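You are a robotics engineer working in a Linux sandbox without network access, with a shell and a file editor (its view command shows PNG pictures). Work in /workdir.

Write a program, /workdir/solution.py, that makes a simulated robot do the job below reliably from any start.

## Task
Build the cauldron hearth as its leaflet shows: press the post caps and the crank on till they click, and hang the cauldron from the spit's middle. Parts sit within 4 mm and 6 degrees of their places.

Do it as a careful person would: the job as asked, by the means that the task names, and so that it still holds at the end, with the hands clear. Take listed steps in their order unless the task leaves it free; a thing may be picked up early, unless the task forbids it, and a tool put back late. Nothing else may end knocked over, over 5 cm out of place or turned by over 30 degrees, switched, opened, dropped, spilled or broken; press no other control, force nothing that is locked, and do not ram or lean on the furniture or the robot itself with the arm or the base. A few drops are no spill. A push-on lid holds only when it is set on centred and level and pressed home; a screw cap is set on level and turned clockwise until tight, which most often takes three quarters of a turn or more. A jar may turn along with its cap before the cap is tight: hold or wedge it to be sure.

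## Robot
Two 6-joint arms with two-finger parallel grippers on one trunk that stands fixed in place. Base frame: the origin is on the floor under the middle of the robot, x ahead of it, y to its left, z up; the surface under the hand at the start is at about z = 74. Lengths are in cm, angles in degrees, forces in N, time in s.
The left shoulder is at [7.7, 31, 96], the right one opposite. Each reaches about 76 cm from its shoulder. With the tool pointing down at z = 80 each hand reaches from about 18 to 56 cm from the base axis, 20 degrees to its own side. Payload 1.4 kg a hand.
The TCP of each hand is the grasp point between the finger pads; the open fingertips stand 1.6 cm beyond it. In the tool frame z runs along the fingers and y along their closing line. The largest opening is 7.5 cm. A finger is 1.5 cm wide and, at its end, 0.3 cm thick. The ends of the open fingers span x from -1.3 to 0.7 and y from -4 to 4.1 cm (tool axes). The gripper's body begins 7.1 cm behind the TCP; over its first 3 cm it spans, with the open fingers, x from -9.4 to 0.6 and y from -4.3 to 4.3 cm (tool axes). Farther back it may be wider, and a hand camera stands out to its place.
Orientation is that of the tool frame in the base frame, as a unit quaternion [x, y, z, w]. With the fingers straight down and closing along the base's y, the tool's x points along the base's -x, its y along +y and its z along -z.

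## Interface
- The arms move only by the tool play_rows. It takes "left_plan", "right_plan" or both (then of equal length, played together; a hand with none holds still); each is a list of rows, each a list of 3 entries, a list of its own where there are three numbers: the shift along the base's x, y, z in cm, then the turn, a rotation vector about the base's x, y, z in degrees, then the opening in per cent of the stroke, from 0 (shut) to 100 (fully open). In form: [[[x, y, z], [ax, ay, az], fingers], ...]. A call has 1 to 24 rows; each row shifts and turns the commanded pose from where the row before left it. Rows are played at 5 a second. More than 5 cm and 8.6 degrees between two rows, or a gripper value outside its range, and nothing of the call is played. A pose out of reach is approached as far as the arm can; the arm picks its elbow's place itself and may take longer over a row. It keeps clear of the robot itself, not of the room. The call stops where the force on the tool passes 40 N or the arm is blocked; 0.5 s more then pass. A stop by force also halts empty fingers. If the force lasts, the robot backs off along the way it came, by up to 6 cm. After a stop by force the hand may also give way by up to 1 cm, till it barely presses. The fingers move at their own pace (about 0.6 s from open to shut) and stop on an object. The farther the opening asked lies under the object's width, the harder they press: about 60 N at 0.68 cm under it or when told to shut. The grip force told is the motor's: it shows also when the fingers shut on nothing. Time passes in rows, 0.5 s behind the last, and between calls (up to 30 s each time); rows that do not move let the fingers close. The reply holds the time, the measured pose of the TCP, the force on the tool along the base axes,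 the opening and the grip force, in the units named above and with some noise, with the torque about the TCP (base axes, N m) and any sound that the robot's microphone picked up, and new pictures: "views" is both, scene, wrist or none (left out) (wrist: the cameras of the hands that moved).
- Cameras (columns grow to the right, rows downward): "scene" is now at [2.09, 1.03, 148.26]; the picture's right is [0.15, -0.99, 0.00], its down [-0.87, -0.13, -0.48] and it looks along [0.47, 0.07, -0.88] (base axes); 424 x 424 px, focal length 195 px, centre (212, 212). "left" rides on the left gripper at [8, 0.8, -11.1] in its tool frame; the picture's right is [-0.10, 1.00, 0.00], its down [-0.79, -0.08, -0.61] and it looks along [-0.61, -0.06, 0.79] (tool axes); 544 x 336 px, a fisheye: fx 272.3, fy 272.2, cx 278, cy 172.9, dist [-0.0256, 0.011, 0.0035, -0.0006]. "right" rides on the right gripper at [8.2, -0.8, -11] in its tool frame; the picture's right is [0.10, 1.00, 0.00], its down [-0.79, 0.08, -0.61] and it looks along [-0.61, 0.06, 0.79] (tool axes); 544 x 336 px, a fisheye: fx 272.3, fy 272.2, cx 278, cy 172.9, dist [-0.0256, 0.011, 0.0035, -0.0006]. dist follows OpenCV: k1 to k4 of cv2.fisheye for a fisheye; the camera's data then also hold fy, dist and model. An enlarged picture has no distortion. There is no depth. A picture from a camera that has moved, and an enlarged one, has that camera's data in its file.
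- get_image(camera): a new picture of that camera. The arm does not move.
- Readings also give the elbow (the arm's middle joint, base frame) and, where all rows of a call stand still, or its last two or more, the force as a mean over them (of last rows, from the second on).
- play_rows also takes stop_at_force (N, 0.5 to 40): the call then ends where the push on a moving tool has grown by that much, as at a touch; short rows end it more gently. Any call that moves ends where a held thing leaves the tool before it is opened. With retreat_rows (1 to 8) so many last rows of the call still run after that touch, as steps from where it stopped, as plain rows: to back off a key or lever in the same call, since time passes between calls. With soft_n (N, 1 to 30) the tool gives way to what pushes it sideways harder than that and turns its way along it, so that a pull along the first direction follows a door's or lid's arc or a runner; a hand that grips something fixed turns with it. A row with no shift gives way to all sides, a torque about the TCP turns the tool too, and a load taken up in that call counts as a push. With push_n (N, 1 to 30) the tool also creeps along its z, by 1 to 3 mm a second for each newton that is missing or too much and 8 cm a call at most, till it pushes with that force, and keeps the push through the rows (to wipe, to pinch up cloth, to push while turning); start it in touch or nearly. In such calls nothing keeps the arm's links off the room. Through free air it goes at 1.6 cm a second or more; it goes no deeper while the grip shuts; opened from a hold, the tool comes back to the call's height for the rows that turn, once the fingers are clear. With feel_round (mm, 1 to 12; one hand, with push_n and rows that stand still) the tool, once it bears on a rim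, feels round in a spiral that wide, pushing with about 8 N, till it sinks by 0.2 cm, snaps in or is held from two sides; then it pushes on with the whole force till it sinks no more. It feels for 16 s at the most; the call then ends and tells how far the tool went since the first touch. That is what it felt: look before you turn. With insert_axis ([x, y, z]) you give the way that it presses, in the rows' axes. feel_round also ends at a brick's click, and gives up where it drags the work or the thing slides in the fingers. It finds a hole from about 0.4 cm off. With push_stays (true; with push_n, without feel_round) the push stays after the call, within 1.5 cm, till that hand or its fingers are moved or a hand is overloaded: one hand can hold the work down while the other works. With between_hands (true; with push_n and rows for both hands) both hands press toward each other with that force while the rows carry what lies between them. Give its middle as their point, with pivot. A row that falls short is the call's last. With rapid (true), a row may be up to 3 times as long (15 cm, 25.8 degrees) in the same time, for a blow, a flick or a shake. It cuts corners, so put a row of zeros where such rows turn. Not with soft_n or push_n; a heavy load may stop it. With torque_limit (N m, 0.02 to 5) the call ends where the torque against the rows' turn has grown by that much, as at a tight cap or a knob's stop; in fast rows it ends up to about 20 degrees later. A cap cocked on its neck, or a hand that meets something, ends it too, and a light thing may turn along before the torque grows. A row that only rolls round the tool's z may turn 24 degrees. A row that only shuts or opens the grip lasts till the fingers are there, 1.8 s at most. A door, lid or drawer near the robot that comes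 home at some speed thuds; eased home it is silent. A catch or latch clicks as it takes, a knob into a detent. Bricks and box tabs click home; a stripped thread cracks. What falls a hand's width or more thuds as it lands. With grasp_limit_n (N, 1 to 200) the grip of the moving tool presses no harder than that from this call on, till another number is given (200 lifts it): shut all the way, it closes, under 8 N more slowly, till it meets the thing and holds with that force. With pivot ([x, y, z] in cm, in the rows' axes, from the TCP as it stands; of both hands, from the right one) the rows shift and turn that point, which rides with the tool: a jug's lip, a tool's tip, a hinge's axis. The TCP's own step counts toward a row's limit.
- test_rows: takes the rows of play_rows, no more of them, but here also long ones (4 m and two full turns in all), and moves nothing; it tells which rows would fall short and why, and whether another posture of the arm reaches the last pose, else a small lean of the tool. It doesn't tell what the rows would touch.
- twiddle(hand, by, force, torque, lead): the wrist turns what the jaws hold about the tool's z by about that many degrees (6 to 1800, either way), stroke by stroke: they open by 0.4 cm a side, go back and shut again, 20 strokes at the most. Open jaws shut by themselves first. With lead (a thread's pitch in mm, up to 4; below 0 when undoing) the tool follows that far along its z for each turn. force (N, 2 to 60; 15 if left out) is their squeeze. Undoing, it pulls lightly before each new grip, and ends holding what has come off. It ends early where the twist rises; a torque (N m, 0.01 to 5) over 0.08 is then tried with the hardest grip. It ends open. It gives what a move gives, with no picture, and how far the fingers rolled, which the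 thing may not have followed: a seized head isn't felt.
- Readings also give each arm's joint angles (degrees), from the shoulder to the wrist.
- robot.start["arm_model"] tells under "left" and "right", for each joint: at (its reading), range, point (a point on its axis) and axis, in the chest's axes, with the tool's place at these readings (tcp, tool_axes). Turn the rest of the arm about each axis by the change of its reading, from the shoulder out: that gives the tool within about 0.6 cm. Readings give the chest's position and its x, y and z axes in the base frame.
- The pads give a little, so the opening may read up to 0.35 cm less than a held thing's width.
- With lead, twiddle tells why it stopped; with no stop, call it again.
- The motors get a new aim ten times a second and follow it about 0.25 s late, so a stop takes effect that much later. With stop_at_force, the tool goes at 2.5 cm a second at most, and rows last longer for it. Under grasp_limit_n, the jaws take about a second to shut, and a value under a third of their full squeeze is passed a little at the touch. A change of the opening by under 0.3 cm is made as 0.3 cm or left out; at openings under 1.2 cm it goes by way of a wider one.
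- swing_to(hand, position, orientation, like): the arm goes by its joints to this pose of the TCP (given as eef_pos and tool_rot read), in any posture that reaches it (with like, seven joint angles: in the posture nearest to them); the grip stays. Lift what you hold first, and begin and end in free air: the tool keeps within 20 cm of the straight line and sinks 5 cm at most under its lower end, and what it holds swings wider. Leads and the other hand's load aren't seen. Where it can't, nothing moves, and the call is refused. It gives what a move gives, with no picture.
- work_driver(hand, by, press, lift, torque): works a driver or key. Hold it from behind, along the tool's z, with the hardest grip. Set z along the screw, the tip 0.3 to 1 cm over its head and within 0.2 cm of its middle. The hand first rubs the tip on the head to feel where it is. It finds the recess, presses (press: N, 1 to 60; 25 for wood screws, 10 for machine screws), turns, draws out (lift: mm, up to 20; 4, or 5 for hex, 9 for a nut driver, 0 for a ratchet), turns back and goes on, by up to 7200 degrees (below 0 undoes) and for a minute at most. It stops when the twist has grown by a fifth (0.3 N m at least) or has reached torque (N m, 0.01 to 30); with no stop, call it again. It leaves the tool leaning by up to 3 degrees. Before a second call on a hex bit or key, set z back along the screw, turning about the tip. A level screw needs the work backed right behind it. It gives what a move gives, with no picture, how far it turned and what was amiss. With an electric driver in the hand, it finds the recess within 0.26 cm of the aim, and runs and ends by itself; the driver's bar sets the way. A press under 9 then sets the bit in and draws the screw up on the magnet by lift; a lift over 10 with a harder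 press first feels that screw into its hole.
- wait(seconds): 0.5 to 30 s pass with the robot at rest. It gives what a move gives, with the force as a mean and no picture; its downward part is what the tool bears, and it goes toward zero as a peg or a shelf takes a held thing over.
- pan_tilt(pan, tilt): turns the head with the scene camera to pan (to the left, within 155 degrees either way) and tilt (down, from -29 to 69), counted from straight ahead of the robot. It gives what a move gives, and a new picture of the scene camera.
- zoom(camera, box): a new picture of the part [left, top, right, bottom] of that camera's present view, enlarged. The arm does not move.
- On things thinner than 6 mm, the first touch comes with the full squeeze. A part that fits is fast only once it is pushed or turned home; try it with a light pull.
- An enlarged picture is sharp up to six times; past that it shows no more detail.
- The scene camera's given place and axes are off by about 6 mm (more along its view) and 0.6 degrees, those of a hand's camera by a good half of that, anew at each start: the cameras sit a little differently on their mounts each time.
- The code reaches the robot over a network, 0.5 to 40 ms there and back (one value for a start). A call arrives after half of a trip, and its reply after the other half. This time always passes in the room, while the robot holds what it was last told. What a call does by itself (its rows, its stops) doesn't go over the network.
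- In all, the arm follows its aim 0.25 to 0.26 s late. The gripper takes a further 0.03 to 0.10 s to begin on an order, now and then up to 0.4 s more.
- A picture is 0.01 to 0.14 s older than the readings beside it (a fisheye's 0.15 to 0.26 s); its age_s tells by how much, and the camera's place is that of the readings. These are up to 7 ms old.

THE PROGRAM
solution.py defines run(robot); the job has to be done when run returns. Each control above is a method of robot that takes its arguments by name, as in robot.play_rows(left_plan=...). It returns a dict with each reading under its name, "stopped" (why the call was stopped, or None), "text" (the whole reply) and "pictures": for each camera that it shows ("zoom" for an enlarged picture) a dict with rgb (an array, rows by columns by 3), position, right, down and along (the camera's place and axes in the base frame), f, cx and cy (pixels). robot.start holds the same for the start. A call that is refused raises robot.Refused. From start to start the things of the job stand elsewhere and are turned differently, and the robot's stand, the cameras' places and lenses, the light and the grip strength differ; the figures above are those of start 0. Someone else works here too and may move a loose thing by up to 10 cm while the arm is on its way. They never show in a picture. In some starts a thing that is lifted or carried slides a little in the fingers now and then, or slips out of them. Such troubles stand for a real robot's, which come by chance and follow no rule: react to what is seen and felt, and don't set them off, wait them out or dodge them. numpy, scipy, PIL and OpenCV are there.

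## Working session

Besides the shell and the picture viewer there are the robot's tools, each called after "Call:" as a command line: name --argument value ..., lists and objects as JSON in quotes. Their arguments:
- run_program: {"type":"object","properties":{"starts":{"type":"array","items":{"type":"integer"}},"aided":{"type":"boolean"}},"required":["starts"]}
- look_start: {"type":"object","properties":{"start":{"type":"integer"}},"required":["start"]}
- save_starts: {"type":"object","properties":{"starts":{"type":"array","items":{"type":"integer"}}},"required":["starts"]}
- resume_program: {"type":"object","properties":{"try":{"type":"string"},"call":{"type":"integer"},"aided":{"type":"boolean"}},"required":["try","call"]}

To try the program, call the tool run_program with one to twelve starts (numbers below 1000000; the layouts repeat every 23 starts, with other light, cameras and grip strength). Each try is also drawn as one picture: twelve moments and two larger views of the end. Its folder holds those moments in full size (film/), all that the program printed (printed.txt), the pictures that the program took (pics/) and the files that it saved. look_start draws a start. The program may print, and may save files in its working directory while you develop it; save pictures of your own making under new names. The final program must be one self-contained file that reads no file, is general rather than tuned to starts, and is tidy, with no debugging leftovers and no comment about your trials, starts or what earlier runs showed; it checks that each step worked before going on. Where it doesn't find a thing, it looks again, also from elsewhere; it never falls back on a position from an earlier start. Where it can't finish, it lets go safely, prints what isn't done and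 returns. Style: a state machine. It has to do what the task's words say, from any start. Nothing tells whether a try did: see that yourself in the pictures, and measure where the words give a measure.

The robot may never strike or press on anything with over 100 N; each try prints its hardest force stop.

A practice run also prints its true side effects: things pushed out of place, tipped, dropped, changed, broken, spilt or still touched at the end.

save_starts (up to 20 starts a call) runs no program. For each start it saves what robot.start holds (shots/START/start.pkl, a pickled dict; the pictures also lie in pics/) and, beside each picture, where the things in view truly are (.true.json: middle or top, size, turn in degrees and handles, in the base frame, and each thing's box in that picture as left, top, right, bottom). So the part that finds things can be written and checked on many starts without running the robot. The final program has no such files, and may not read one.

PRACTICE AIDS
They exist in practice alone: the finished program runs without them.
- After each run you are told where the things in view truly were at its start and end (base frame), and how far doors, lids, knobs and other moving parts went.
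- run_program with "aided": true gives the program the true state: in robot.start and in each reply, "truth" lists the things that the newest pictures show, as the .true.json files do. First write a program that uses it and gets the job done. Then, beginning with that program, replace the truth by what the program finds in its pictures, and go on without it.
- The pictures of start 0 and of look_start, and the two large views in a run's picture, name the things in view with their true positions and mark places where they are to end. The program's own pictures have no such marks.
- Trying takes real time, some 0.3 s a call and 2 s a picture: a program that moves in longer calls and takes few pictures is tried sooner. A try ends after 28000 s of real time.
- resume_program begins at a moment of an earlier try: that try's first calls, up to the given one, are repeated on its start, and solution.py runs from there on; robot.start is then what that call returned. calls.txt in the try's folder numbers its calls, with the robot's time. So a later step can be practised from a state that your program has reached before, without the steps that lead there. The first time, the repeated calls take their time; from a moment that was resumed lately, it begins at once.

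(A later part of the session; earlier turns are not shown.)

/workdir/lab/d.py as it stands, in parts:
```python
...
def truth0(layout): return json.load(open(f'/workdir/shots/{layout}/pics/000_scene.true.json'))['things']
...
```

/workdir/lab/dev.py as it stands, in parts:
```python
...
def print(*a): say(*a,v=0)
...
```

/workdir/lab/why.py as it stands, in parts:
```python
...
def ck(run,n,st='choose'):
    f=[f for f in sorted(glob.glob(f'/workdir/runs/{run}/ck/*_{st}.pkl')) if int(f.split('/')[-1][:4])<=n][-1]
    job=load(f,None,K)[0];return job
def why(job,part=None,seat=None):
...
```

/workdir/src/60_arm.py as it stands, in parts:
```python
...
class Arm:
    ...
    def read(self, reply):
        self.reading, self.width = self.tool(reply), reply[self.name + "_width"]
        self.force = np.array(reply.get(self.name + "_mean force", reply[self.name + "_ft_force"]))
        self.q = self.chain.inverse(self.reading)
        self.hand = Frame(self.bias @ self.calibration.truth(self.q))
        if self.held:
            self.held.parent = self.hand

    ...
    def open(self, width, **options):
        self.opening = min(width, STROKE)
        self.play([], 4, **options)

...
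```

```bash
cd /workdir; cat src/35_world.py; cat lab/dev.py; cat lab/why.py
```

```text
# ---------------------------------------------------------------- what stands on the table

SLAB_TOP, RELIEF_CELL = 77.1, 0.1
KEY_HEIGHTS = {"brew": 2.3, "black": 0.0}
LEAFLET_SIZE, LEAFLET_LEAN = (42.0, 30.5), 27.0


def varied(worth, ways, n):
    """The n best, counting against each the better ones that lie the same way up."""
    order = np.argsort(-worth)
    way = ways[order]
    rank = np.array([(way[:i] == w).sum() for i, w in enumerate(way)])
    return order[np.argsort(0.02 * rank - worth[order])[:n]]


def relief(blocks):
    """A map of heights round the slab, with some upright blocks on the table."""
    steps = np.arange(-36 + RELIEF_CELL / 2, 36, RELIEF_CELL)
    heights = np.full((len(steps), len(steps)), TABLE_Z)
    for block in blocks:
        low, high = block.points.min(0), block.points.max(0)
        inside = np.ix_(*[(steps > low[k]) & (steps < high[k]) for k in (0, 1)])
        heights[inside] = np.maximum(heights[inside], high[2])
    return heights


class Part(Frame):
    """A part of the kit; its parent is the slab, or the hand that holds it."""

    def __init__(self, kind, parent, local=None):
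        super().__init__(pose() if local is None else local, parent, kind.shape, 0.05)
        self.kind, self.seat = kind, None
        self.found = self.sure = local is not None
        self.doubt = spread((0.3, 0.3, 0.05), (0.5, 0.5 if kind.name == "post" else 4, 3))

    @property
    def middle(self):
        return carry(self.T, self.shape.centre)


class World:
    """The slab, the things fixed around it and the parts."""

    def __init__(self, kinds):
        self.kinds, self.rng, self.tones = kinds, np.random.default_rng(0), {}
        self.clicked = False
        self.slab = slab = Frame(shift(45, 0, SLAB_TOP), shape=slab_shape())
        self.holders = [Frame(pose(), slab, shape, 0.1) for shape in holder_shapes()]
        self.relief = relief([box(*BOARD_EDGES, (TABLE_Z, BOARD_Z), "board"), slab.shape.solids[0]]
                             + [holder.shape.solids[0] for holder in self.holders])
        width, height = LEAFLET_SIZE
        self.leaflet = Frame(pose(turn(EY, LEAFLET_LEAN), (16, 0, TABLE_Z)), slab,
                             Shape([box((0, 0.4), (-width / 2, width / 2), (0, height), "paper")]), 0.3)
        racked = [("post", np.eye(3), (7.8, 30, BOARD_Z)), ("post", turn(EZ, 90), (7.8, 24.2, BOARD_Z)),
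                  ("spit", turn(EY, 90), (-3, -30, -0.6)), ("crank", ALONG_Y, (-2.5, -19, -1.4)),
                  ("big gear", ALONG_Y, (7, -23.9, 0.3)), ("little gear", ALONG_Y, (7, -18.4, -0.45))]
        racked += [("log", turn(EZ, 12 * k) @ ALONG_Y, (-13.8, 9.5 * k, -1.5)) for k in (1, 0, -1)]
        self.parts = [Part(kinds[name], slab, pose(R, p)) for name, R, p in racked]
        self.parts += [Part(kinds[name], slab)
                       for name in ("cauldron", "pumpkin", "toadstool", "cap", "cap", "flame", "ring")]

    def things(self, but=None):
        """All that may hide something or be in the way, the robot aside."""
        return [self.slab, self.leaflet] + self.holders + [p for p in self.parts if p.found and p is not but]

    def headroom(self):
        """How high the parts may stand whose places aren't known."""
        return max([p.kind.height for p in self.parts if not p.found], default=0.0)

    def level(self, points):
        """Height of the table, the board, the slab or a holder under these points."""
        cells = (carry(inverse(self.slab.T), points)[..., :2] / RELIEF_CELL + len(self.relief) / 2).astype(int)
        cells = np.clip(cells, 0, len(self.relief) - 1)
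        return SLAB_TOP + self.relief[cells[..., 0], cells[..., 1]]

    def on_table(self, points):
        x, y, _ = np.moveaxis(carry(inverse(self.slab.T), points), -1, 0)
        behind = carry(inverse(self.leaflet.T), points)
        screened = (behind[..., 0] > -0.5) & (np.abs(behind[..., 1]) < LEAFLET_SIZE[0] / 2 + 3)
        return (x > TABLE_FRONT - 0.5) & (x < 30) & (np.abs(y) < 56) & ~screened

    def balance(self, view, usual):
        """The tone that the board has in this view, judged from all the bare ground in it."""
        pixels = np.stack(np.meshgrid(*[np.linspace(8, n - 8, 22) for n in view.size]), -1).reshape(-1, 2)
        pixels = pixels[view.rays(pixels)[:, 2] < -0.15]
        tones = []
        for colour, z in (("slab", 0), ("board", BOARD_Z), ("table", TABLE_Z)) if len(pixels) else ():
            points = view.at_height(pixels, SLAB_TOP + z + 0.1)
            x, y, _ = carry(inverse(self.slab.T), points).T
            use = (np.abs(self.level(points) - SLAB_TOP - z) < 0.1) & self.on_table(points)
            use &= (colour != "table") | (np.abs(y) > 33) | (x > 15)
            use[use] = ~view.hidden(points[use], self.things())
            if use.any():
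                tones += list(view.sample(pixels[use]) - PALETTE[colour][0])
        tones = np.reshape(tones, (-1, 3))
        if usual is not None:
            tones = tones[np.abs(tones - usual)[:, 1:].max(1) < 0.15]
        if len(tones) < 25:
            return usual
        return np.float32([np.percentile(tones[:, 0], 65), *np.median(tones[:, 1:], axis=0)])

    def colours(self, view, part=None):
        if view.balance is None:
            view.balance = self.balance(view, self.tones.get(view.source))
            self.tones.setdefault(view.source, view.balance)
        return Colours(view, self.things(part)[1:], self.slab)

    def find_slab(self, view):
        """Lay the slab on the dark grey oblong that its edges and joints fit best."""
        steps = np.arange(-80, 81) / 2
        grid = np.stack(np.meshgrid(steps, steps, [0.0], indexing="ij"), -1)[:, :, 0]
        guesses, given = [], view.camera.T
        for yaw in range(-30, 31, 6):
            points = carry(pose(turn(EZ, yaw), (45, 0, SLAB_TOP)), grid)
            warmth = view.sample(view.project(points)).sum(2)
            contrast = cv2.blur(warmth, (61, 43)) - cv2.blur(warmth, (49, 31))
            contrast[np.hypot(grid[..., 0], grid[..., 1]) > 25] = -9
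            best = np.unravel_index(contrast.argmax(), contrast.shape)
            guesses.append((-contrast[best], yaw, points[best]))
        for _, yaw, point in sorted(guesses, key=lambda g: g[0])[:5]:
            self.slab.T, view.camera.T = pose(turn(EZ, yaw), point), given
            free = [Free(self.slab, spread((2, 2, 0.001), (0.001, 0.001, 5))), Free(view.camera, spread(0.6, 0.2))]
            for reach in (27, 9):
                edges = [Edges(view, self.slab, [])]
                take_shift(edges, best_shift(edges, reach), free[0])
            if fit([(view, self.slab)], free, [], (10, 8, 6, 4, 3, 2), 700)[0].support() > 0.6:
                return True
        return False

    def find_leaflet(self, view):
        """Stand the leaflet where pale paper meets the table along its foot and its lower sides."""
        half = LEAFLET_SIZE[0] / 2
        border = [(0, y, 0, 0, -1) for y in np.linspace(1 - half, half - 1, 14)]
        border = np.array(border + [(0, k * half, z, k, 0) for k in (1, -1) for z in np.arange(1, 8)])
        outward = np.c_[np.zeros(len(border)), border[:, 3:]]
        places = np.stack(np.meshgrid(np.arange(13, 30, 0.5), np.arange(-16, 16, 0.5), [TABLE_Z]), -1).reshape(-1, 3)
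        strange = np.minimum(np.linalg.norm((view.tone - view.balance - np.float32(PALETTE["slab"][0]))[..., 1:], axis=2), 0.3)
        best = (-np.inf, None)
        for yaw in range(-24, 25, 2):
            R = turn(EZ, yaw) @ turn(EY, LEAFLET_LEAN)
            outside, inside = [view.sample(view.project(carry(self.slab.T, places[:, None] + (border[:, :3] + k * outward) @ R.T)),
                                           strange).sum(1) for k in (0.5, -0.5)]
            i = (outside - inside).argmax()
            best = max(best, (outside[i] - inside[i], pose(R, places[i])), key=lambda b: b[0])
        self.leaflet.local = best[1]

    def drop(self, kind, R, p):
        """The same poses, lowered or raised till they rest on the ground, and how odd each would be."""
        points = kind.skin.points[::2] @ R.transpose(0, 2, 1) + p[:, None]
        level = self.level(points)
        slant = np.arccos(np.minimum((R[:, 2] @ kind.ups.T).max(1), 1))
        oddness = np.minimum(slant / 0.3, 1) * np.where(np.ptp(level, axis=1) > 0, 0.02, 0.12)
        oddness += 0.06 * (R[:, 2] @ kind.rests[0] < 0.8) * kind.stands
        return p + np.outer((level - points[..., 2]).max(1), EZ), oddness

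    def search(self, part, maps, spot, reach=0.8):
        """The few poses of a part about a spot that best agree with the colours in some views."""
        kind, rng = part.kind, self.rng
        centre = kind.shape.centre

        def rate(R, middle, lift, blur):
            p, oddness = self.drop(kind, R, middle - R @ centre)
            p = p + np.outer(lift, EZ)
            worth = sum(m.score(kind.skin, R, p, blur)[0] for m in maps) / len(maps) / kind.skin.area
            return worth - oddness - 0.15 * lift, p

        R = [turn(EZ, rng.uniform(0, 360)) @ turn_onto(kind.rests[i % len(kind.rests) * (i % 3 > 0)], EZ)
             for i in range(500)]
        R = np.concatenate([R, Rotation.random(400, rng).as_matrix()])
        middle, lift = spot + rng.normal(0, reach / 2, (len(R), 3)), np.zeros(len(R))
        worth, p = rate(R, middle, lift, 0.4)
        for keep, size, blur in ((48, 1.0, 0.3), (32, 0.7, 0.3), (24, 0.5, 0.15), (16, 0.3, 0.1), (12, 0.2, 0.0),
                                 (12, 0.1, 0.0), (12, 0.05, 0.0)):
            best = np.repeat(varied(worth, kind.way_up(R), keep), 30)
            noise = rng.normal(0, size, (len(best), 7)) * (np.arange(len(best)) % 30 > 0)[:, None]
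            noise[:, 3:5] *= rng.random((len(best), 1)) < 0.5
            R = Rotation.from_rotvec(noise[:, 3:6] * 0.6 / max(1, kind.shape.radius / 4)).as_matrix() @ R[best]
            middle = middle[best] + noise[:, :3] * 0.7
            lift = np.maximum(lift[best] + 0.6 * noise[:, 6] * (len(maps) > 1), 0)
            worth, p = rate(R, middle, lift, blur)
            best = worth.reshape(-1, 30).argmax(1) + 30 * np.arange(keep)
            R, middle, lift, worth, p = R[best], middle[best], lift[best], worth[best], p[best]
        poses = []
        for i in np.argsort(-worth):
            T = pose(R[i], p[i])
            if worth[i] > 0.1 and worth[i] > worth.max() - 0.15 and all(kind.apart(T, U) > 0.3 for U in poses):
                poses.append(T)
        return poses[:6]

    def leanings(self, kind, T, maps):
        """Poses about T, tilted this way and that, which agree with the colours in some views."""
        R = Rotation.from_rotvec(self.rng.normal(0, 0.25, (600, 3))).as_matrix() @ T[:3, :3]
        middles = carry(T, kind.shape.centre) + self.rng.normal(0, 0.25, (len(R), 3))
        p = self.drop(kind, R, middles - R @ kind.shape.centre)[0]
        return pose(R, p)[np.argsort(-sum(m.score(kind.skin, R, p)[0] for m in maps))[:50]]

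    def locate(self, part, maps, spot, guesses=(), reach=0.8):
        """Set a part to its likeliest pose about a spot; returns its colour agreement and edge support."""
        views, others = [m.view for m in maps], self.things(part)
        hands = [Free(view.camera.parent, view.doubt) for view in views[1:]]

        def settle(T):
            part.T = T
            free = Free(part, spread((0.3, 0.3, 0.1 * len(maps)), 6))
            edges = fit([(v, part) for v in views], [free] + hands, others, (12, 8, 5, 3)[-2 - len(maps):], 200)
            R, p = part.T[None, :3, :3], part.T[None, :3, 3]
            area, whole = np.sum([m.score(part.kind.skin, R, p) for m in maps], axis=0).ravel()
            backing = support(edges) * min(1, 1.5 * sum(map(len, edges)) / (sum(e.own for e in edges) + 1))
            worth = area / len(maps) / part.kind.skin.area + 0.5 * len(maps) * backing - self.drop(part.kind, R, p)[1][0]
            result = worth, area / whole, backing, part.T, free.covariance + spread(0.2, 2)
            for hand in hands:
                hand.reset()
            return result

        fits = [(-9, 0.0, 0.0, part.T, part.doubt)] + [settle(T) for T in [*guesses, *self.search(part, maps, spot, reach)]]
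        _, _, backing, T, _ = max(fits, key=lambda f: f[0])
        if hands and backing > 0.2:
            fits += [settle(T @ pose(turn(EZ, a))) for a in part.kind.phases]
            for leaning in self.leanings(part.kind, T, maps):
                _, _, backing, best, _ = max(fits, key=lambda f: f[0])
                if backing < 0.62:
                    fits += [settle(leaning), settle(nudge(best, self.rng.normal(0, 0.08, 6)))]
        _, agreement, backing, part.T, part.doubt = max(fits, key=lambda f: f[0])
        rivals = [p for p in self.parts if p.found and p is not part and (p.kind is part.kind or not p.seat)]
        vacant = all(np.linalg.norm(p.middle - part.middle) > 1.2 for p in rivals)
        return agreement, backing * (vacant and self.on_table(part.middle))

    def spots(self, part, colours):
        """Places in a view where a part may lie, the likeliest first."""
        kind = part.kind
        spots = [s for key in kind.keys for s in colours.spots(key, SLAB_TOP + KEY_HEIGHTS.get(key, -1.1), kind.skin.area)]
        return [point for _, point in sorted(spots, key=lambda s: -s[0]) if self.on_table(point)]




# ================= development wrapper (not part of the final program)
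import pickle,time,os,traceback,sys
from PIL import Image
np.set_printoptions(precision=2,suppress=True,linewidth=190)
NAME={'flame':'flame light','ring':'fire ring','toadstool':'little toadstool','pumpkin':'little pumpkin','cap':'post cap','cauldron':'hook cauldron','log':'fire log','post':'forked post','spit':'spit bar','big gear':'big spit gear','little gear':'little spit gear','crank':'spit crank'}
class D: n=0;arm=None;truth={};log=[];job=None;pics=0;verbose=1;t0=time.time();state='';ctx='';maps=0
def say(*a,v=1):
    line=' '.join(' '.join(('%.2f'%x if isinstance(x,float) else str(x)) for x in a).replace('[ ','[').replace(' ]',']').split())
    open('full.txt','a').write('%d %s\n'%(D.n,line))
    if v<=D.verbose: __import__('builtins').print(D.n,line)
def print(*a): say(*a,v=0)
class Proxy:
    def __init__(s,r): s._r=r;s.start=r.start;s.Refused=r.Refused
    def __getattr__(s,name):
        def f(**kw):
            r=getattr(s._r,name)(**kw);D.n+=1
            if 'truth' in r: D.truth=r['truth']
            if name=='play_rows':
                extra=[l for l in r['text'].split('\n') if not l.startswith(('left_','right_','chest','head','time','truth','stops so far')) and 'joints allow' not in l]
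                if extra: say('  >',' | '.join(extra)[:260],v=2)
            return r
        return f
def true_of(part):
    t=[t for t in D.truth if t['name']==NAME[part.kind.name]]
    return min(t,key=lambda t:np.linalg.norm(t['centre']-part.middle)) if t else None
def vs_truth(part):
    t=true_of(part)
    if not t: return ''
    w=D.job.world;tilt=angle(part.T[:3,2],EZ)
    e=part.middle+D.off-t['centre'];a=D.job.arm if part.parent is not w.slab else D.arm;r=part.middle-(a.hand.T@a.calibration.mount)[:3,3] if a else EZ
    return 'e %s tilt %.1f/%s ray %.1f%%'%(e,tilt,t['tilt'],100*(e@r)/(r@r))
D.off=np.zeros(3)
def draw(view,edges,size=400):
    k=size/max(view.rgb.shape[:2]);im=cv2.resize((255*(view.rgb/255.)**.8).astype(np.uint8),None,fx=k,fy=k,interpolation=cv2.INTER_AREA)
    for e in edges:
        if e.view is view and len(e):
            good=np.abs(e.miss())<1.5 if hasattr(e,'found') else np.ones(len(e),bool)
            for p,g in zip(e.pixels[::2],good[::2]): cv2.circle(im,tuple(np.round(((p+.5)*k-.5)*16).astype(int)),12,(0,255,255) if g else (255,0,255),-1,cv2.LINE_AA,4)
    cv2.putText(im,'%d %s'%(D.n,D.state),(4,14),0,.45,(255,255,0));return im
def snap(views,bodies):
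    os.makedirs('dbg',exist_ok=True)
    for i,v in enumerate(views):
        E=[Edges(v,b,D.job.world.things()) for b in bodies]
        for e in E:
            if len(e): e.measure(3)
        Image.fromarray(draw(v,E)).save('dbg/%04d_%d.jpg'%(D.n,i),quality=88)
def wrap(cls,name):
    def deco(f):
        old=getattr(cls,name);setattr(cls,name,lambda s,*a,**k:f(old,s,*a,**k))
    return deco
@wrap(Arm,'refine')
def _(old,s,views,parts,*a,**k):
    os.makedirs('see',exist_ok=True);V=[]
    for m in views: v=View.__new__(View);v.__dict__=dict(m.__dict__,tone=None);v.__dict__.pop('light',0);V.append(v)
    if D.truth: dump('see/%04d.pkl'%D.n,(s,V,parts,true_of(parts[0]),D.off,D.state))
    D.arm=s;h,l=s.hand.T.copy(),[p.local.copy() for p in parts];r=old(s,views,parts,*a,**k);snap(views,[s.world.slab]+parts)
    x=twist(parts[0].local,l[0]);j=D.job
    say('  see',parts[0].kind.name,np.array(r),'h %.2f'%gap(s.hand.T,h)[0],'p %.2f %.1f'%gap(parts[0].local,l[0]),vs_truth(parts[0]),v=2);return r
@wrap(Arm,'read')
def _(old,s,r):
    old(s,r);j=D.job
    D.log.append((D.n,s.name,D.state,s.q,s.command,s.force,np.array(r[s.name+'_torque']),s.width))
    if j and D.state=='press' and s is not j.arm: say('   other',twist(s.hand.T,j.anchor)[:3],'F',s.force.round(1),v=3)
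    if j and j.part is not None and s.held is j.part and D.state in('insert','push','press','swing','release','hang'):
        T=j.part.kind.nearest(j.seat.T,j.part.T);x=twist(j.part.T@shift(j.seat.tip),T@shift(j.seat.tip))
        say('   at',x[:3],np.degrees(x[3:]).round(1),'F',s.force.round(1),'w',s.width,v=3)
@wrap(Calibration,'learn')
def _(old,s,q,c,cov):
    x=twist(c,s.truth(q)@s.mount);old(s,q,c,cov);say('  cal',q.round(),x[:3],np.degrees(x[3:]),v=3)
def dump(name,obj):
    class P(pickle.Pickler):
        def persistent_id(s,o):
            if isinstance(o,Proxy) or getattr(o,'__name__','')=='f': return ('robot',)
            if isinstance(o,Kind): return ('kind',o.name)
            for k in D.job.world.kinds.values():
                if o is k.shape: return ('shape',k.name)
            if isinstance(o,type) and o.__name__ in globals() and globals()[o.__name__] is o and o.__module__==Frame.__module__: return ('class',o.__name__)
    with open(name,'wb') as f: P(f).dump(obj)
def load(name,robot,K):
    class U(pickle.Unpickler):
        def persistent_load(s,i): return robot if i[0]=='robot' else K[i[1]] if i[0]=='kind' else K[i[1]].shape if i[0]=='shape' else globals()[i[1]]
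    return U(open(name,'rb')).load()
@wrap(Finder,'inspect')
def _(old,s,part):
    D.keep=[];r=old(s,part);say('inspect',part.kind.name,r,np.array(D.last),part.middle.round(1),vs_truth(part),v=2);return r
@wrap(World,'locate')
def _(old,s,part,maps,spot,*a,**k):
    r=D.last=old(s,part,maps,spot,*a,**k)
    if len(maps)>1:
        snap([m.view for m in maps],[part]);os.makedirs('loc',exist_ok=True);V=[]
        for m in maps: v=View.__new__(View);v.__dict__=dict(m.view.__dict__,tone=None);v.__dict__.pop('light',0);V.append(v)
        dump('loc/%04d.pkl'%D.n,(s,part,V,spot,true_of(part),D.off))
    else: say('  guess',part.kind.name,np.array(r),part.middle.round(1),v=3)
    return r
@wrap(Seat,'miss')
def _(old,s,part):
    D.miss=old(s,part)
    if D.state=='check': say('  miss',np.array(D.miss),v=2)
    return D.miss
_plan=plan_pick
def plan_pick(arms,part,seat,*more):
    r=_plan(arms,part,seat,*more)
    if r: a,k,t=r;G=part.kind.grips;say('plan',part.kind.name,a.name,'w',G.widths[k],'pad',carry(G.poses[k,0],(0,0,.9)).round(1),'z',(part.T@G.poses[k,t])[:3,2].round(1),'off',G.stand_offs[k],v=2)
    return r
def run(robot):
    px=Proxy(robot);D.verbose=CFG.get('v',1)
    if CFG.get('resume'):
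        job,name,D.n,D.off=load(CFG['resume'],px,make_kinds());job.__dict__.pop('recover',0);job.__dict__.pop('report',0);state=getattr(job,CFG.get('state',name))
        fresh=make_seats(job.world)
        for a,b in zip(job.seats,fresh):
            b.part,b.turn,b.clicked=a.part,a.turn,a.clicked
            if a.part: a.part.seat=b
            if job.seat is a: job.seat=b
        job.seats=fresh
        for b in fresh:
            if b.part: b.rest(b.part)
        for k,v in dict(anchor=None,tries=0).items(): job.__dict__.setdefault(k,v)
        job.finder.surveyed=True
        for a in job.arms: a.__dict__.setdefault('grip',None);a.__dict__.setdefault('contact',np.zeros(3))
        job.world.__dict__.setdefault('clicked',False)
    else: job=Job(px);state=job.survey
    D.job=job;os.makedirs('ck',exist_ok=True)
    if 'only' in CFG: job.seats=[s for i,s in enumerate(job.seats) if i in CFG['only']]
    if 'prep' in CFG: state=CFG['prep'](job,state) or state
    def traced(state):
        def f():
            D.state=state.__name__;t=time.time()
            if D.state in CFG.get('stop',()): return None
            if D.state in('choose','inspect','carry','insert','hang','push','recover'): dump('ck/%04d_%s.pkl'%(D.n,D.state),(job,D.state,D.n,D.off))
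            nxt=state()
            if D.state=='survey' and D.truth:
                t0=[t for t in D.truth if t['name']=='spit crank']
                if t0: D.off=np.r_[np.array(t0[0]['centre'][:2])+(1.1,21)-job.world.slab.T[:2,3],0]
            if D.state=='check' and job.part.seat:
                t=true_of(job.part);say('placed',job.part.kind.name,'miss',np.array(D.miss),'true off',(np.array(t['centre'])-D.off-carry(job.seat.T,job.part.shape.centre)).round(1) if t else '','%ds'%(time.time()-D.t0),v=2)
            else: say('-',D.state,'%.0fs'%(time.time()-t),v=2)
            return traced(nxt) if nxt else None
        return f
    job.recover=traced(job.recover)
    job.report=traced(job.report)
    try: job.run(traced(state))
    except Exception: print(traceback.format_exc()[-1200:])
    pickle.dump(D.log,open('log.pkl','wb'));say('end','%ds'%(time.time()-D.t0))
exec(open('/workdir/lab/d.py').read())
def ck(run,n,st='choose'):
    f=[f for f in sorted(glob.glob(f'/workdir/runs/{run}/ck/*_{st}.pkl')) if int(f.split('/')[-1][:4])<=n][-1]
    job=load(f,None,K)[0];return job
def why(job,part=None,seat=None):
    part=part or job.part;seat=seat or job.seat;G=part.kind.grips
    print(part.kind.name,part.middle,'axis',part.T[:3,2],'grips',G.poses.shape[:2])
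    for a in job.arms:
        sp=Space(a,[part],alone=True,lenient=True);H=(part.T@G.poses).reshape(-1,4,4);w=np.repeat(G.widths,G.poses.shape[1]);q=a.calibration.posture(H)
        r=leeway(q)>0.5;b=r.copy();b[r]=off_body(a.chain,q[r],w[r]+1.4)>0.1
        room=np.full(len(H),-9.);room[b]=sp.room(H[b],q[b],w[b]+1.4,2)
        lift=[shift(0,0,h)@part.T for h in (0,1.5,3)];c=G.costs(sp,lift,TAKE_SLACK);pl=seat.costs(G,sp)[0]
        print(a.name,'reach',r.sum(),'body',b.sum(),'room',(room>-.2).sum(),'best room',room.max(),'picks',np.isfinite(c).sum(),c.min(),'places',np.isfinite(pl).sum(),'both',np.isfinite(c.min(1)+pl).sum())
```

View /tmp/o.png

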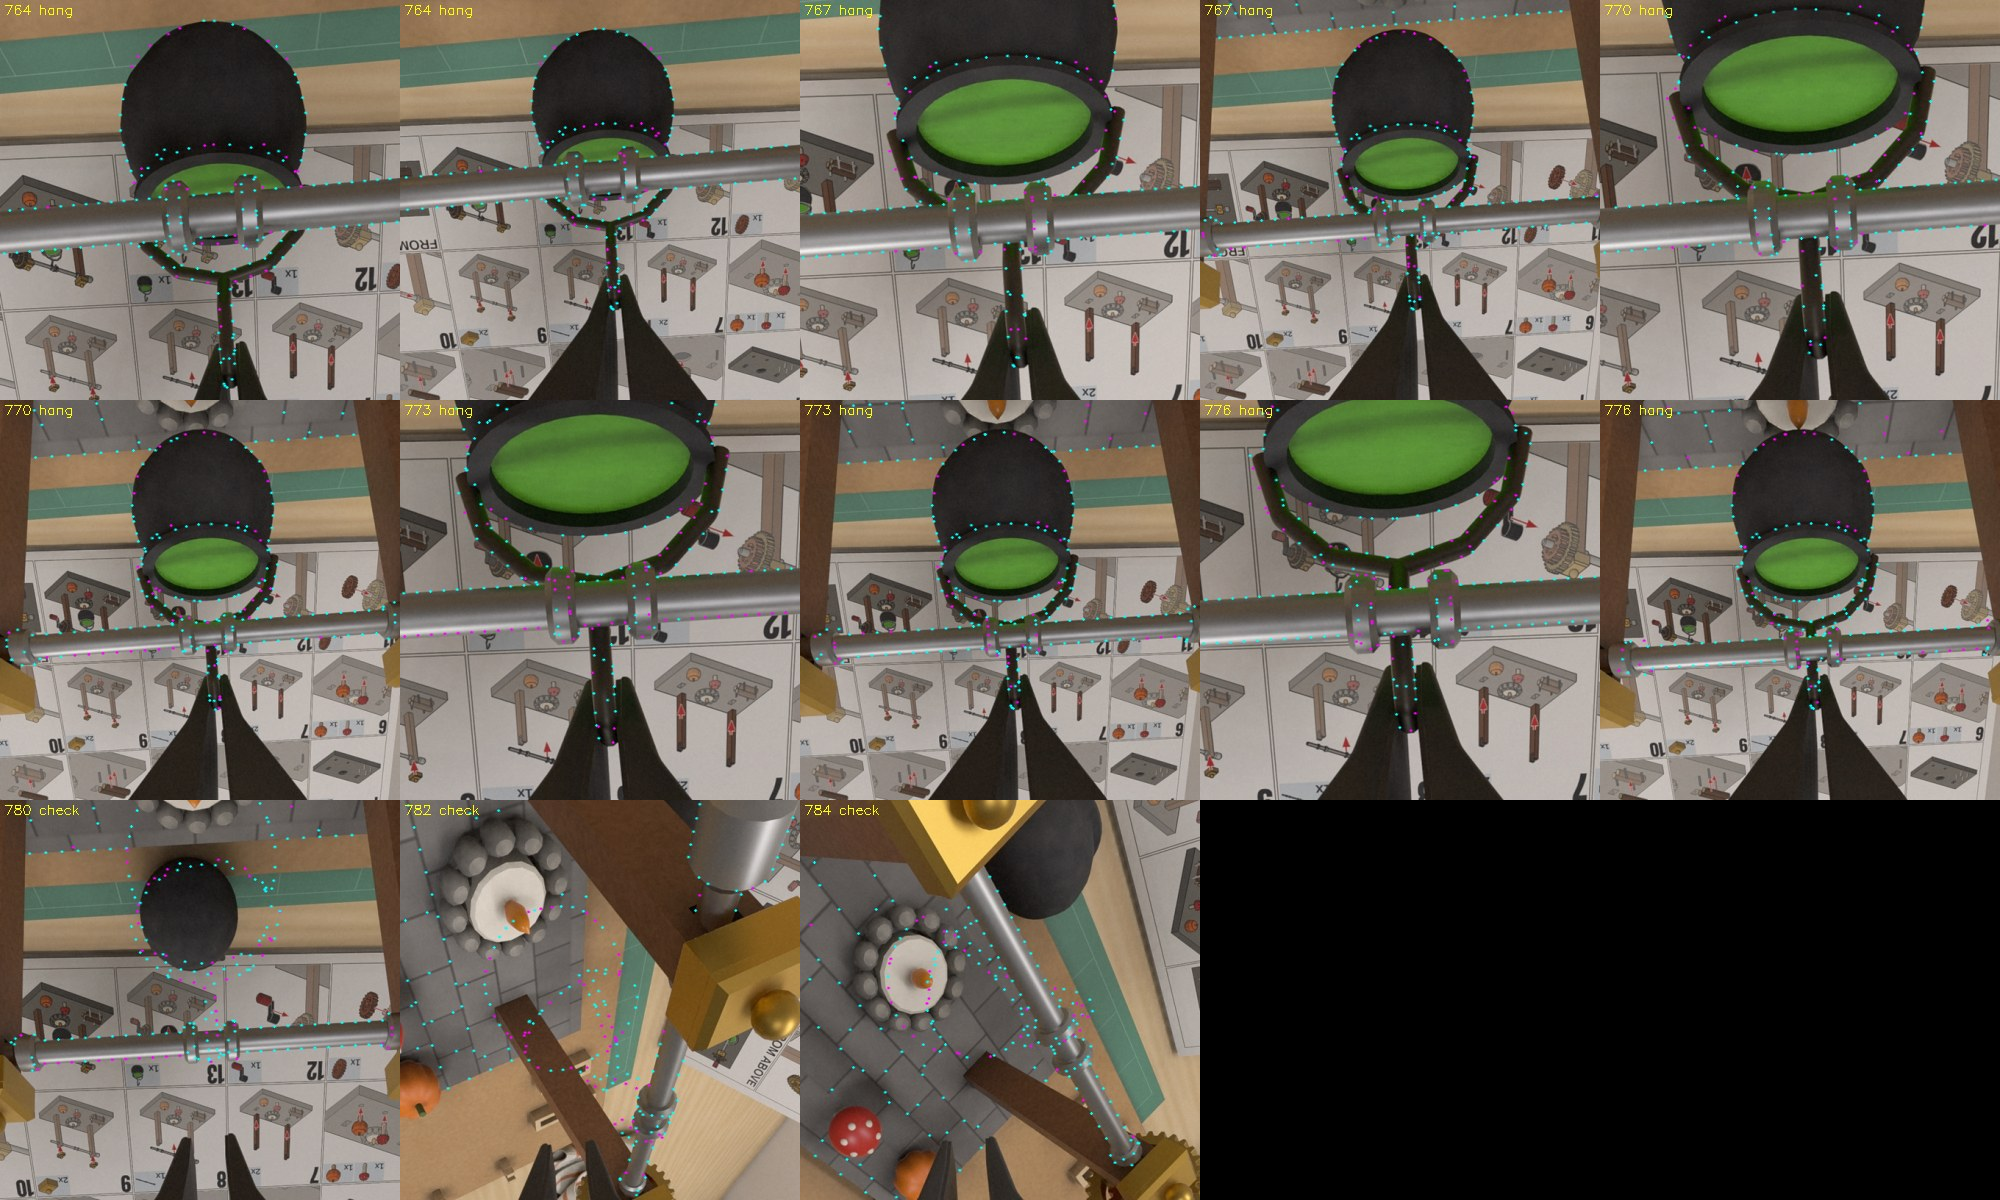

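```bash
cd /workdir; awk '$1>=755 && $1<=781' runs/031_start48/full.txt | cut -c1-170; for s in 46 53 54; do echo == $s; grep -n "hang\|see cauldron\|placed cauldron" runs/031_start$s/full.txt | tail -9 | cut -c1-150; awk '/- carry/{n=NR} {a[NR]=$0} END{for(i=n;i<=NR;i++) if (a[i] ~ / at /) print a[i]}' runs/031_start$s/full.txt | cut -c1-120 | tail -8; done
```

```text
755 - pick 16s
756 see cauldron [0.85 0.67] h 0.04 p 0.06 1.5 e [-0.06 -0.02 -0.05] tilt 2.2/1 ray -0.2%
758 - carry 10s
759 at [4.27 0.03 4.96] [0.2 0.3 -0.2] F [1.1 -0.5 -0.1] w 0.32
761 see cauldron [0. 0.68 0.96] h 0.09 p 0.07 0.6 e [-0.03 -0.17 -0.06] tilt 0.5/3 ray 0.1%
762 at [4.41 0.01 1.67] [-0.1 0.1 -0.1] F [1.1 -0.4 -0.1] w 0.32
764 see cauldron [0. 0.69 0.91] h 0.03 p 0.18 1.2 e [-0.15 -0.01 -0.08] tilt 1.1/3 ray -0.6%
765 at [2.07 0.01 1.59] [-0.1 0.1 -0.2] F [1.7 -0.9 -0.1] w 0.32
767 see cauldron [0.97 0.67 0.85] h 0.09 p 0.13 1.0 e [-0.08 -0.03 -0.07] tilt 0.7/2 ray -0.2%
768 at [0.98 0.04 1.66] [0.1 0.1 -0.1] F [1.1 -0.2 -0.6] w 0.32
770 see cauldron [0.94 0.7 0.81] h 0.04 p 0.04 0.4 e [-0.09 -0.08 -0.02] tilt 0.2/3 ray -0.4%
771 at [0.54 -0.08 1.56] [-0.4 -0.2 0.1] F [1. -0.6 -0.7] w 0.32
773 see cauldron [0.84 0.71 0.73] h 0.23 p 0.01 0.1 e [-0.19 0. 0.18] tilt 0.3/3 ray -1.6%
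774 at [0.35 -0.07 1.32] [-0.4 -0.4 0.1] F [1. -0.2 -0.2] w 0.32
776 see cauldron [0.81 0.73 0.79] h 0.16 p 0.01 0.2 e [-0.28 0.04 0.25] tilt 0.5/2 ray -2.3%
776 - hang 18s
777 at [0.22 -0.06 1.46] [-0.3 -0.2 0.] F [0.3 0.6 -0.8] w 0.32
779 - release 3s
780 see cauldron [0.88 0.19 0.76] h 0.23 p 0.12 1.0 e [-11.5 0.81 9.43] tilt 0.3/114 ray -72.4%
== 46
804:1003 see cauldron [0. 0.74 0.8] h 0.14 p 0.17 1.0 e [0.04 0.15 0.03] tilt 0.9/3 ray 0.1%
806:1006 see cauldron [0. 0.72 0.83] h 0.05 p 0.12 0.8 e [-0.04 -0.13 0.06] tilt 0.3/3 ray -0.4%
808:1009 see cauldron [0.99 0.73 0.83] h 0.08 p 0.03 0.2 e [-0.06 -0.1 0.02] tilt 0.3/3 ray -0.4%
810:1012 see cauldron [0.92 0.73 0.84] h 0.01 p 0.04 0.2 e [-0.12 -0.1 0.02] tilt 0.2/3 ray -0.8%
812:1015 see cauldron [0.97 0.75 0.8] h 0.04 p 0.02 0.3 e [-0.18 -0.1 -0.03] tilt 0.3/3 ray -1.0%
813:1015 - hang 14s
816:1019 see cauldron [0. 0.7 0.76] h 0.05 p 0.11 0.3 e [-0.1 -0.12 0.02] tilt 1.3/0 ray -0.5%
818:1019 placed cauldron miss [0.1 0.11 1.28] true off [-0.1 0.1 0.1] 1281s
830:1044 see cauldron [0.92 0.68 0.94] h 0.09 p 0.12 0.3 e [0.06 -0.1 0.01] tilt 0.5/0 ray -0.2%
998 at [4.37 -0.12 4.92] [-0. -0.3 0.] F [0. 0.1 -0.1] w 0.34
1001 at [4.42 0.03 1.89] [-0. -0.1 -0.] F [-0.2 0. -0.2] w 0.34
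1004 at [2.17 -0.03 1.6] [0.1 0.5 -0.] F [1.3 -0.8 -0.6] w 0.34
1007 at [0.96 0.05 1.72] [0.1 -0.2 0.] F [1.5 -0.7 -0.6] w 0.34
1010 at [0.33 -0.01 1.38] [0.1 -0.1 0.2] F [1.2 -1. -0.6] w 0.34
1013 at [0.12 -0.02 1.09] [0.1 0.1 -0.] F [1. -0.7 -0.6] w 0.34
1016 at [0.14 -0.04 1.05] [0.4 -0. 0.3] F [0.7 -0.8 -0.5] w 0.34
== 53
538:682 see cauldron [0. 0.68 0.93] h 0.10 p 0.01 0.4 e [0.02 0.12 -0.03] tilt 0.4/2 ray 0.2%
540:685 see cauldron [0.97 0.69 0.79] h 0.05 p 0.03 0.5 e [-0.13 -0.02 0.02] tilt 0.5/3 ray -0.8%
542:688 see cauldron [0.95 0.68 0.76] h 0.04 p 0.10 0.4 e [-0.03 -0.02 0.04] tilt 0.4/3 ray -0.3%
544:691 see cauldron [0.97 0.7 0.79] h 0.03 p 0.01 0.1 e [-0.07 -0.03 -0.04] tilt 0.2/3 ray -0.3%
546:694 see cauldron [0.92 0.72 0.83] h 0.04 p 0.02 0.1 e [-0.09 -0.03 -0.04] tilt 0.5/3 ray -0.3%
547:694 - hang 15s
550:698 see cauldron [0.96 0.69 0.75] h 0.05 p 0.06 0.1 e [-0.03 -0.04 0.02] tilt 0.3/0 ray -0.2%
552:698 placed cauldron miss [0.1 0.07 0.74] true off [-0. 0. 0.1] 954s
564:726 see cauldron [0.91 0.65 0.92] h 0.16 p 0.15 0.4 e [0.05 -0.01 -0.05] tilt 0.3/0 ray 0.3%
677 at [4.45 0.07 4.99] [-0. -0.1 0.] F [1.2 -0.6 -0.5] w 0.32
680 at [4.57 0.06 1.85] [-0.2 -0.1 0.] F [0. -0.3 0.2] w 0.32
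683 at [2.2 0.1 1.45] [-0. 0.2 0.] F [1.3 -0.8 -0.1] w 0.32
686 at [0.89 -0.04 1.64] [0. 0.1 -0.] F [1.3 -0.6 -0.3] w 0.32
689 at [0.5 0.11 1.43] [-0. 0. -0.2] F [1. -0.5 -0.4] w 0.32
692 at [0.04 0.01 1.05] [0.3 0.2 -0.1] F [1. -0.8 -0.3] w 0.32
695 at [0.02 0. 1.04] [0.3 0.2 -0.3] F [1. -0.4 -0.5] w 0.32
== 54
668:862 see cauldron [0. 0.73 0.87] h 0.12 p 0.14 1.0 e [0.03 0.21 -0.04] tilt 1.2/3 ray 0.2%
670:865 see cauldron [0. 0.73 0.8] h 0.10 p 0.14 1.1 e [0.09 0.03 0.05] tilt 0.7/2 ray 0.4%
672:868 see cauldron [1. 0.7 0.84] h 0.11 p 0.03 0.2 e [-0.03 -0.01 -0. ] tilt 0.1/3 ray -0.2%
674:871 see cauldron [0.94 0.7 0.83] h 0.02 p 0.01 0.1 e [-0.03 -0.03 -0.05] tilt 0.1/3 ray 0.0%
676:874 see cauldron [0.97 0.71 0.87] h 0.02 p 0.03 0.3 e [-0.07 0.01 -0.05] tilt 0.4/3 ray -0.3%
677:874 - hang 15s
680:878 see cauldron [0. 0.68 0.69] h 0.04 p 0.04 0.3 e [0.04 -0.01 0.01] tilt 1.0/0 ray 0.2%
682:878 placed cauldron miss [0.08 0.07 1.28] true off [0. 0.1 0.1] 1135s
694:905 see cauldron [0.87 0.65 0.93] h 0.09 p 0.08 0.4 e [-0.02 -0.06 -0.08] tilt 0.5/0 ray 0.4%
857 at [4.3 0.03 4.65] [0.1 0.3 -0.2] F [1.1 -1. -0.4] w 0.31
860 at [4.38 0.07 2.06] [0.1 0.2 -0.1] F [0.2 -0.4 0.1] w 0.31
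863 at [2.28 0.16 1.52] [0.2 0.4 -0.2] F [1.4 -1.2 -0.3] w 0.31
866 at [0.85 -0.03 1.56] [-0.1 -0.1 0.1] F [0.3 0.2 -1.1] w 0.31
869 at [0.4 -0.13 1.51] [-0.1 -0.1 0.1] F [1.5 -1.5 -0.7] w 0.31
872 at [0.09 0.09 1.12] [0.2 0.1 -0.1] F [1.1 -1.1 -0.6] w 0.31
875 at [0.09 0.12 1.11] [0.1 0.3 0.1] F [0.6 -0.9 -0.2] w 0.31
```

```bash
cd /workdir; cat lab/d.py lab/s.py lab/ed.py; grep -n "flame" runs/031_start47/full.txt | cut -c1-160 | head -12; ls runs/031_start47/loc | tr '\n' ' '; ls shots | tr '\n' ' '
```

```text
exec(open('/workdir/lab/v.py').read())
import os;os.chdir('/tmp')
_src=open('/workdir/lab/dev.py').read()
exec(_src[:_src.index('def wrap(')].replace('def draw(','def ddraw(').replace('(draw(v,E))','(ddraw(v,E))'))
exec(_src[_src.index('def load(name'):_src.index("@wrap(Finder,'inspect')")])
K=make_kinds()
def retone(V):
    for v in V: v.tone=np.log(cv2.GaussianBlur(v.rgb.astype(np.float32),(0,0),0.8)+14)@TINTS.T
    return V
def over(views,bodies,world,size=400):
    out=[]
    for v in views:
        E=[Edges(v,b,world.things()) for b in bodies]
        for e in E:
            if len(e): e.measure(3)
        out.append(ddraw(v,E,size))
    return out
import json
def mosaic(run,first=0):
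    F=sorted(glob.glob(run+'/pics/*zoom.png'),key=lambda f:int(f.split('/')[-1].split('_')[0]))[first:first+6]
    c=json.load(open(F[0][:-3]+'json'));I=[np.array(Image.open(f).convert('RGB')) for f in F]
    c['rgb']=np.vstack([np.hstack(I[:3]),np.hstack(I[3:])]);return View('scene',c,Frame(camera_pose(c)))
def truth0(layout): return json.load(open(f'/workdir/shots/{layout}/pics/000_scene.true.json'))['things']
def pic(run,call):
    Z=[int(l.split()[0]) for l in open(run+'/calls.txt') if l.strip().endswith('zoom')]
    f=sorted(glob.glob(run+'/pics/*zoom.png'),key=lambda f:int(f.split('/')[-1].split('_')[0]))[Z.index(call)]
    c=json.load(open(f[:-3]+'json'));c['rgb']=np.array(Image.open(f).convert('RGB'));return c
def hview(run,call,arm):
    v=View(arm.name,pic(run,call),Frame(arm.calibration.mount,arm.hand),arm.screens(0.1)+arm.other.screens(0.4));v.doubt=arm.calibration.doubt(arm.q);return v
def see(run,n):
    arm,V,parts,t,off,st=load('/workdir/runs/%s/see/%04d.pkl'%(run,n),None,K);return arm,retone(V),parts,t,off
import sys
exec(open('/workdir/lab/v.py').read())
r=sys.argv[1];fs=[]
for n in sys.argv[3:]: fs+=sorted(glob.glob(f'{r}/dbg/{int(n):04d}_*.jpg'))
sheet([np.array(Image.open(f)) for f in fs],'/tmp/o.png',int(sys.argv[2]))
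def sub(fn,a,b,c=1):
    fn=[f for f in __import__('glob').glob('/workdir/src/*.py') if fn in f][0] if '/' not in fn else fn
    s=open(fn).read();assert a in s,(fn,a);open(fn,'w').write(s.replace(a,b,c))
def cut(fn,a,b,new):
    fn=[f for f in __import__('glob').glob('/workdir/src/*.py') if fn in f][0] if '/' not in fn else fn
    s=open(fn).read();i=s.index(a);j=s.index(b,i) if b else len(s);open(fn,'w').write(s[:i]+new+s[j:])
11:9 guess flame [0. 0.] [48.4 -4.1 79.]
41:100 guess flame [0.79 0.97] [61.6 22.3 76.5]
42:105 inspect flame True [0.68 0.93] [61.6 22.5 76.6] e [0.03 0.5 0.16] tilt 25.5/25 ray 15.9%
45:105 setback: no grip suits the flame
47:110 inspect flame True [0.66 0.94] [61.5 22.4 76.5] e [-0.09 0.4 0.06] tilt 25.6/25 ray 5.9%
49:110 setback: no grip suits the flame
51:115 inspect flame True [0.65 0.93] [61.6 22.3 76.5] e [-0.02 0.26 0.1] tilt 25.5/25 ray 10.3%
53:115 setback: no grip suits the flame
55:120 inspect flame True [0.65 0.94] [61.5 22.3 76.5] e [-0.09 0.26 0.06] tilt 25.7/25 ray 5.8%
57:120 setback: no grip suits the flame
59:125 inspect flame True [0.66 0.94] [61.6 22.3 76.5] e [-0.02 0.27 0.1] tilt 25.5/25 ray 10.1%
61:125 setback: no grip suits the flame
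0055.pkl 0060.pkl 0064.pkl 0068.pkl 0072.pkl 0076.pkl 0105.pkl 0110.pkl 0115.pkl 0120.pkl 0125.pkl 0130.pkl 0135.pkl 0140.pkl 0 1 10 11 2 3 4 5 6 7 8 9 
```

```bash
cd /workdir; python3 lab/s.py runs/031_start47 2 105; cat > /tmp/a.py <<'E'
exec(open('/workdir/lab/why.py').read())
job=ck('031_start47',105);w=job.world
print('slab',w.slab.T[:3,3],'flame local',job.part.local[:3,3],job.part.local[:3,2]);print('leaflet',w.leaflet.local[:3,3],w.leaflet.local[:3,0])
for L in range(12):
    T=truth0(L);c=[t for t in T if t['name']=='spit crank'][0]['centre'];S=np.array(c[:2])+(1.1,21)
    print(L,S.round(1),' '.join('%s(%.0f,%.0f,%d)'%(t['name'].split()[-1][:4],t['centre'][0]-S[0],t['centre'][1]-S[1],t['tilt']) for t in T if t['name'] in('flame light','fire ring','little toadstool','little pumpkin','post cap','hook cauldron')))
E
python3 /tmp/a.py
```

```text
0 slab [48.39 -4.07 77.1] flame local [12.54 26.55 -2.26] [0.43 -0.01 0.9]
0 leaflet [18.5 11. -3.1] [0.89 -0.09 -0.45]
0 0 [48.3 2.] ligh(-9,16,0) ring(7,42,0) caul(1,19,0) pump(-14,-24,0) toad(13,-31,91) cap(-16,32,0) cap(13,25,28)
0 1 [48.3 -3.] ligh(13,26,25) ring(-7,44,0) caul(-6,27,0) pump(-17,17,0) toad(-8,-16,0) cap(-10,34,25) cap(-19,23,25)
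0 2 [48.3 7.] ligh(-15,16,0) ring(16,34,0) caul(-8,20,0) pump(-16,-18,0) toad(-8,-25,0) cap(-6,29,0) cap(-21,23,124)
0 3 [43.3 12.] ligh(11,9,0) ring(-14,33,0) caul(-14,17,0) pump(-13,-22,0) toad(-4,-26,0) cap(11,38,0) cap(11,26,0)
0 4 [43.3 7.] ligh(-14,21,0) ring(9,39,0) caul(1,21,0) pump(-17,-24,0) toad(-9,-24,0) cap(-6,44,0) cap(-8,16,0)
0 5 [43.3 -3.] ligh(-17,26,0) ring(-1,38,0) caul(4,17,0) pump(-18,-21,0) toad(-11,-17,0) cap(6,40,0) cap(-8,16,0)
0 6 [43.3 2.] ligh(-20,15,21) ring(-1,45,0) caul(9,18,0) pump(-17,-23,0) toad(-19,-16,0) cap(-20,32,0) cap(-18,3,0)
0 7 [43.3 2.] ligh(-8,21,0) ring(-6,43,0) caul(7,18,0) pump(-19,-7,0) toad(-9,-19,0) cap(-13,20,0)
0 8 [43.3 -3.] ligh(-18,24,0) ring(-5,32,0) caul(7,18,0) pump(-22,-19,122) toad(-14,-26,0) cap(-7,39,0) cap(-10,16,0)
0 9 [48.3 7.] ligh(-1,26,0) ring(14,39,0) caul(0,18,0) pump(-16,-18,0) toad(-16,-23,0) cap(-17,30,0) cap(-10,16,0)
0 10 [43.3 -3.] ligh(-1,24,0) ring(-4,35,10) caul(7,18,0) pump(-10,-23,0) toad(11,-29,0) cap(-12,43,0) cap(13,10,29)
0 11 [48.3 -3.] ligh(-15,25,0) ring(5,39,0) caul(7,18,0) pump(-8,-18,0) toad(-21,-27,77) cap(13,32,23) cap(-10,18,0)
```

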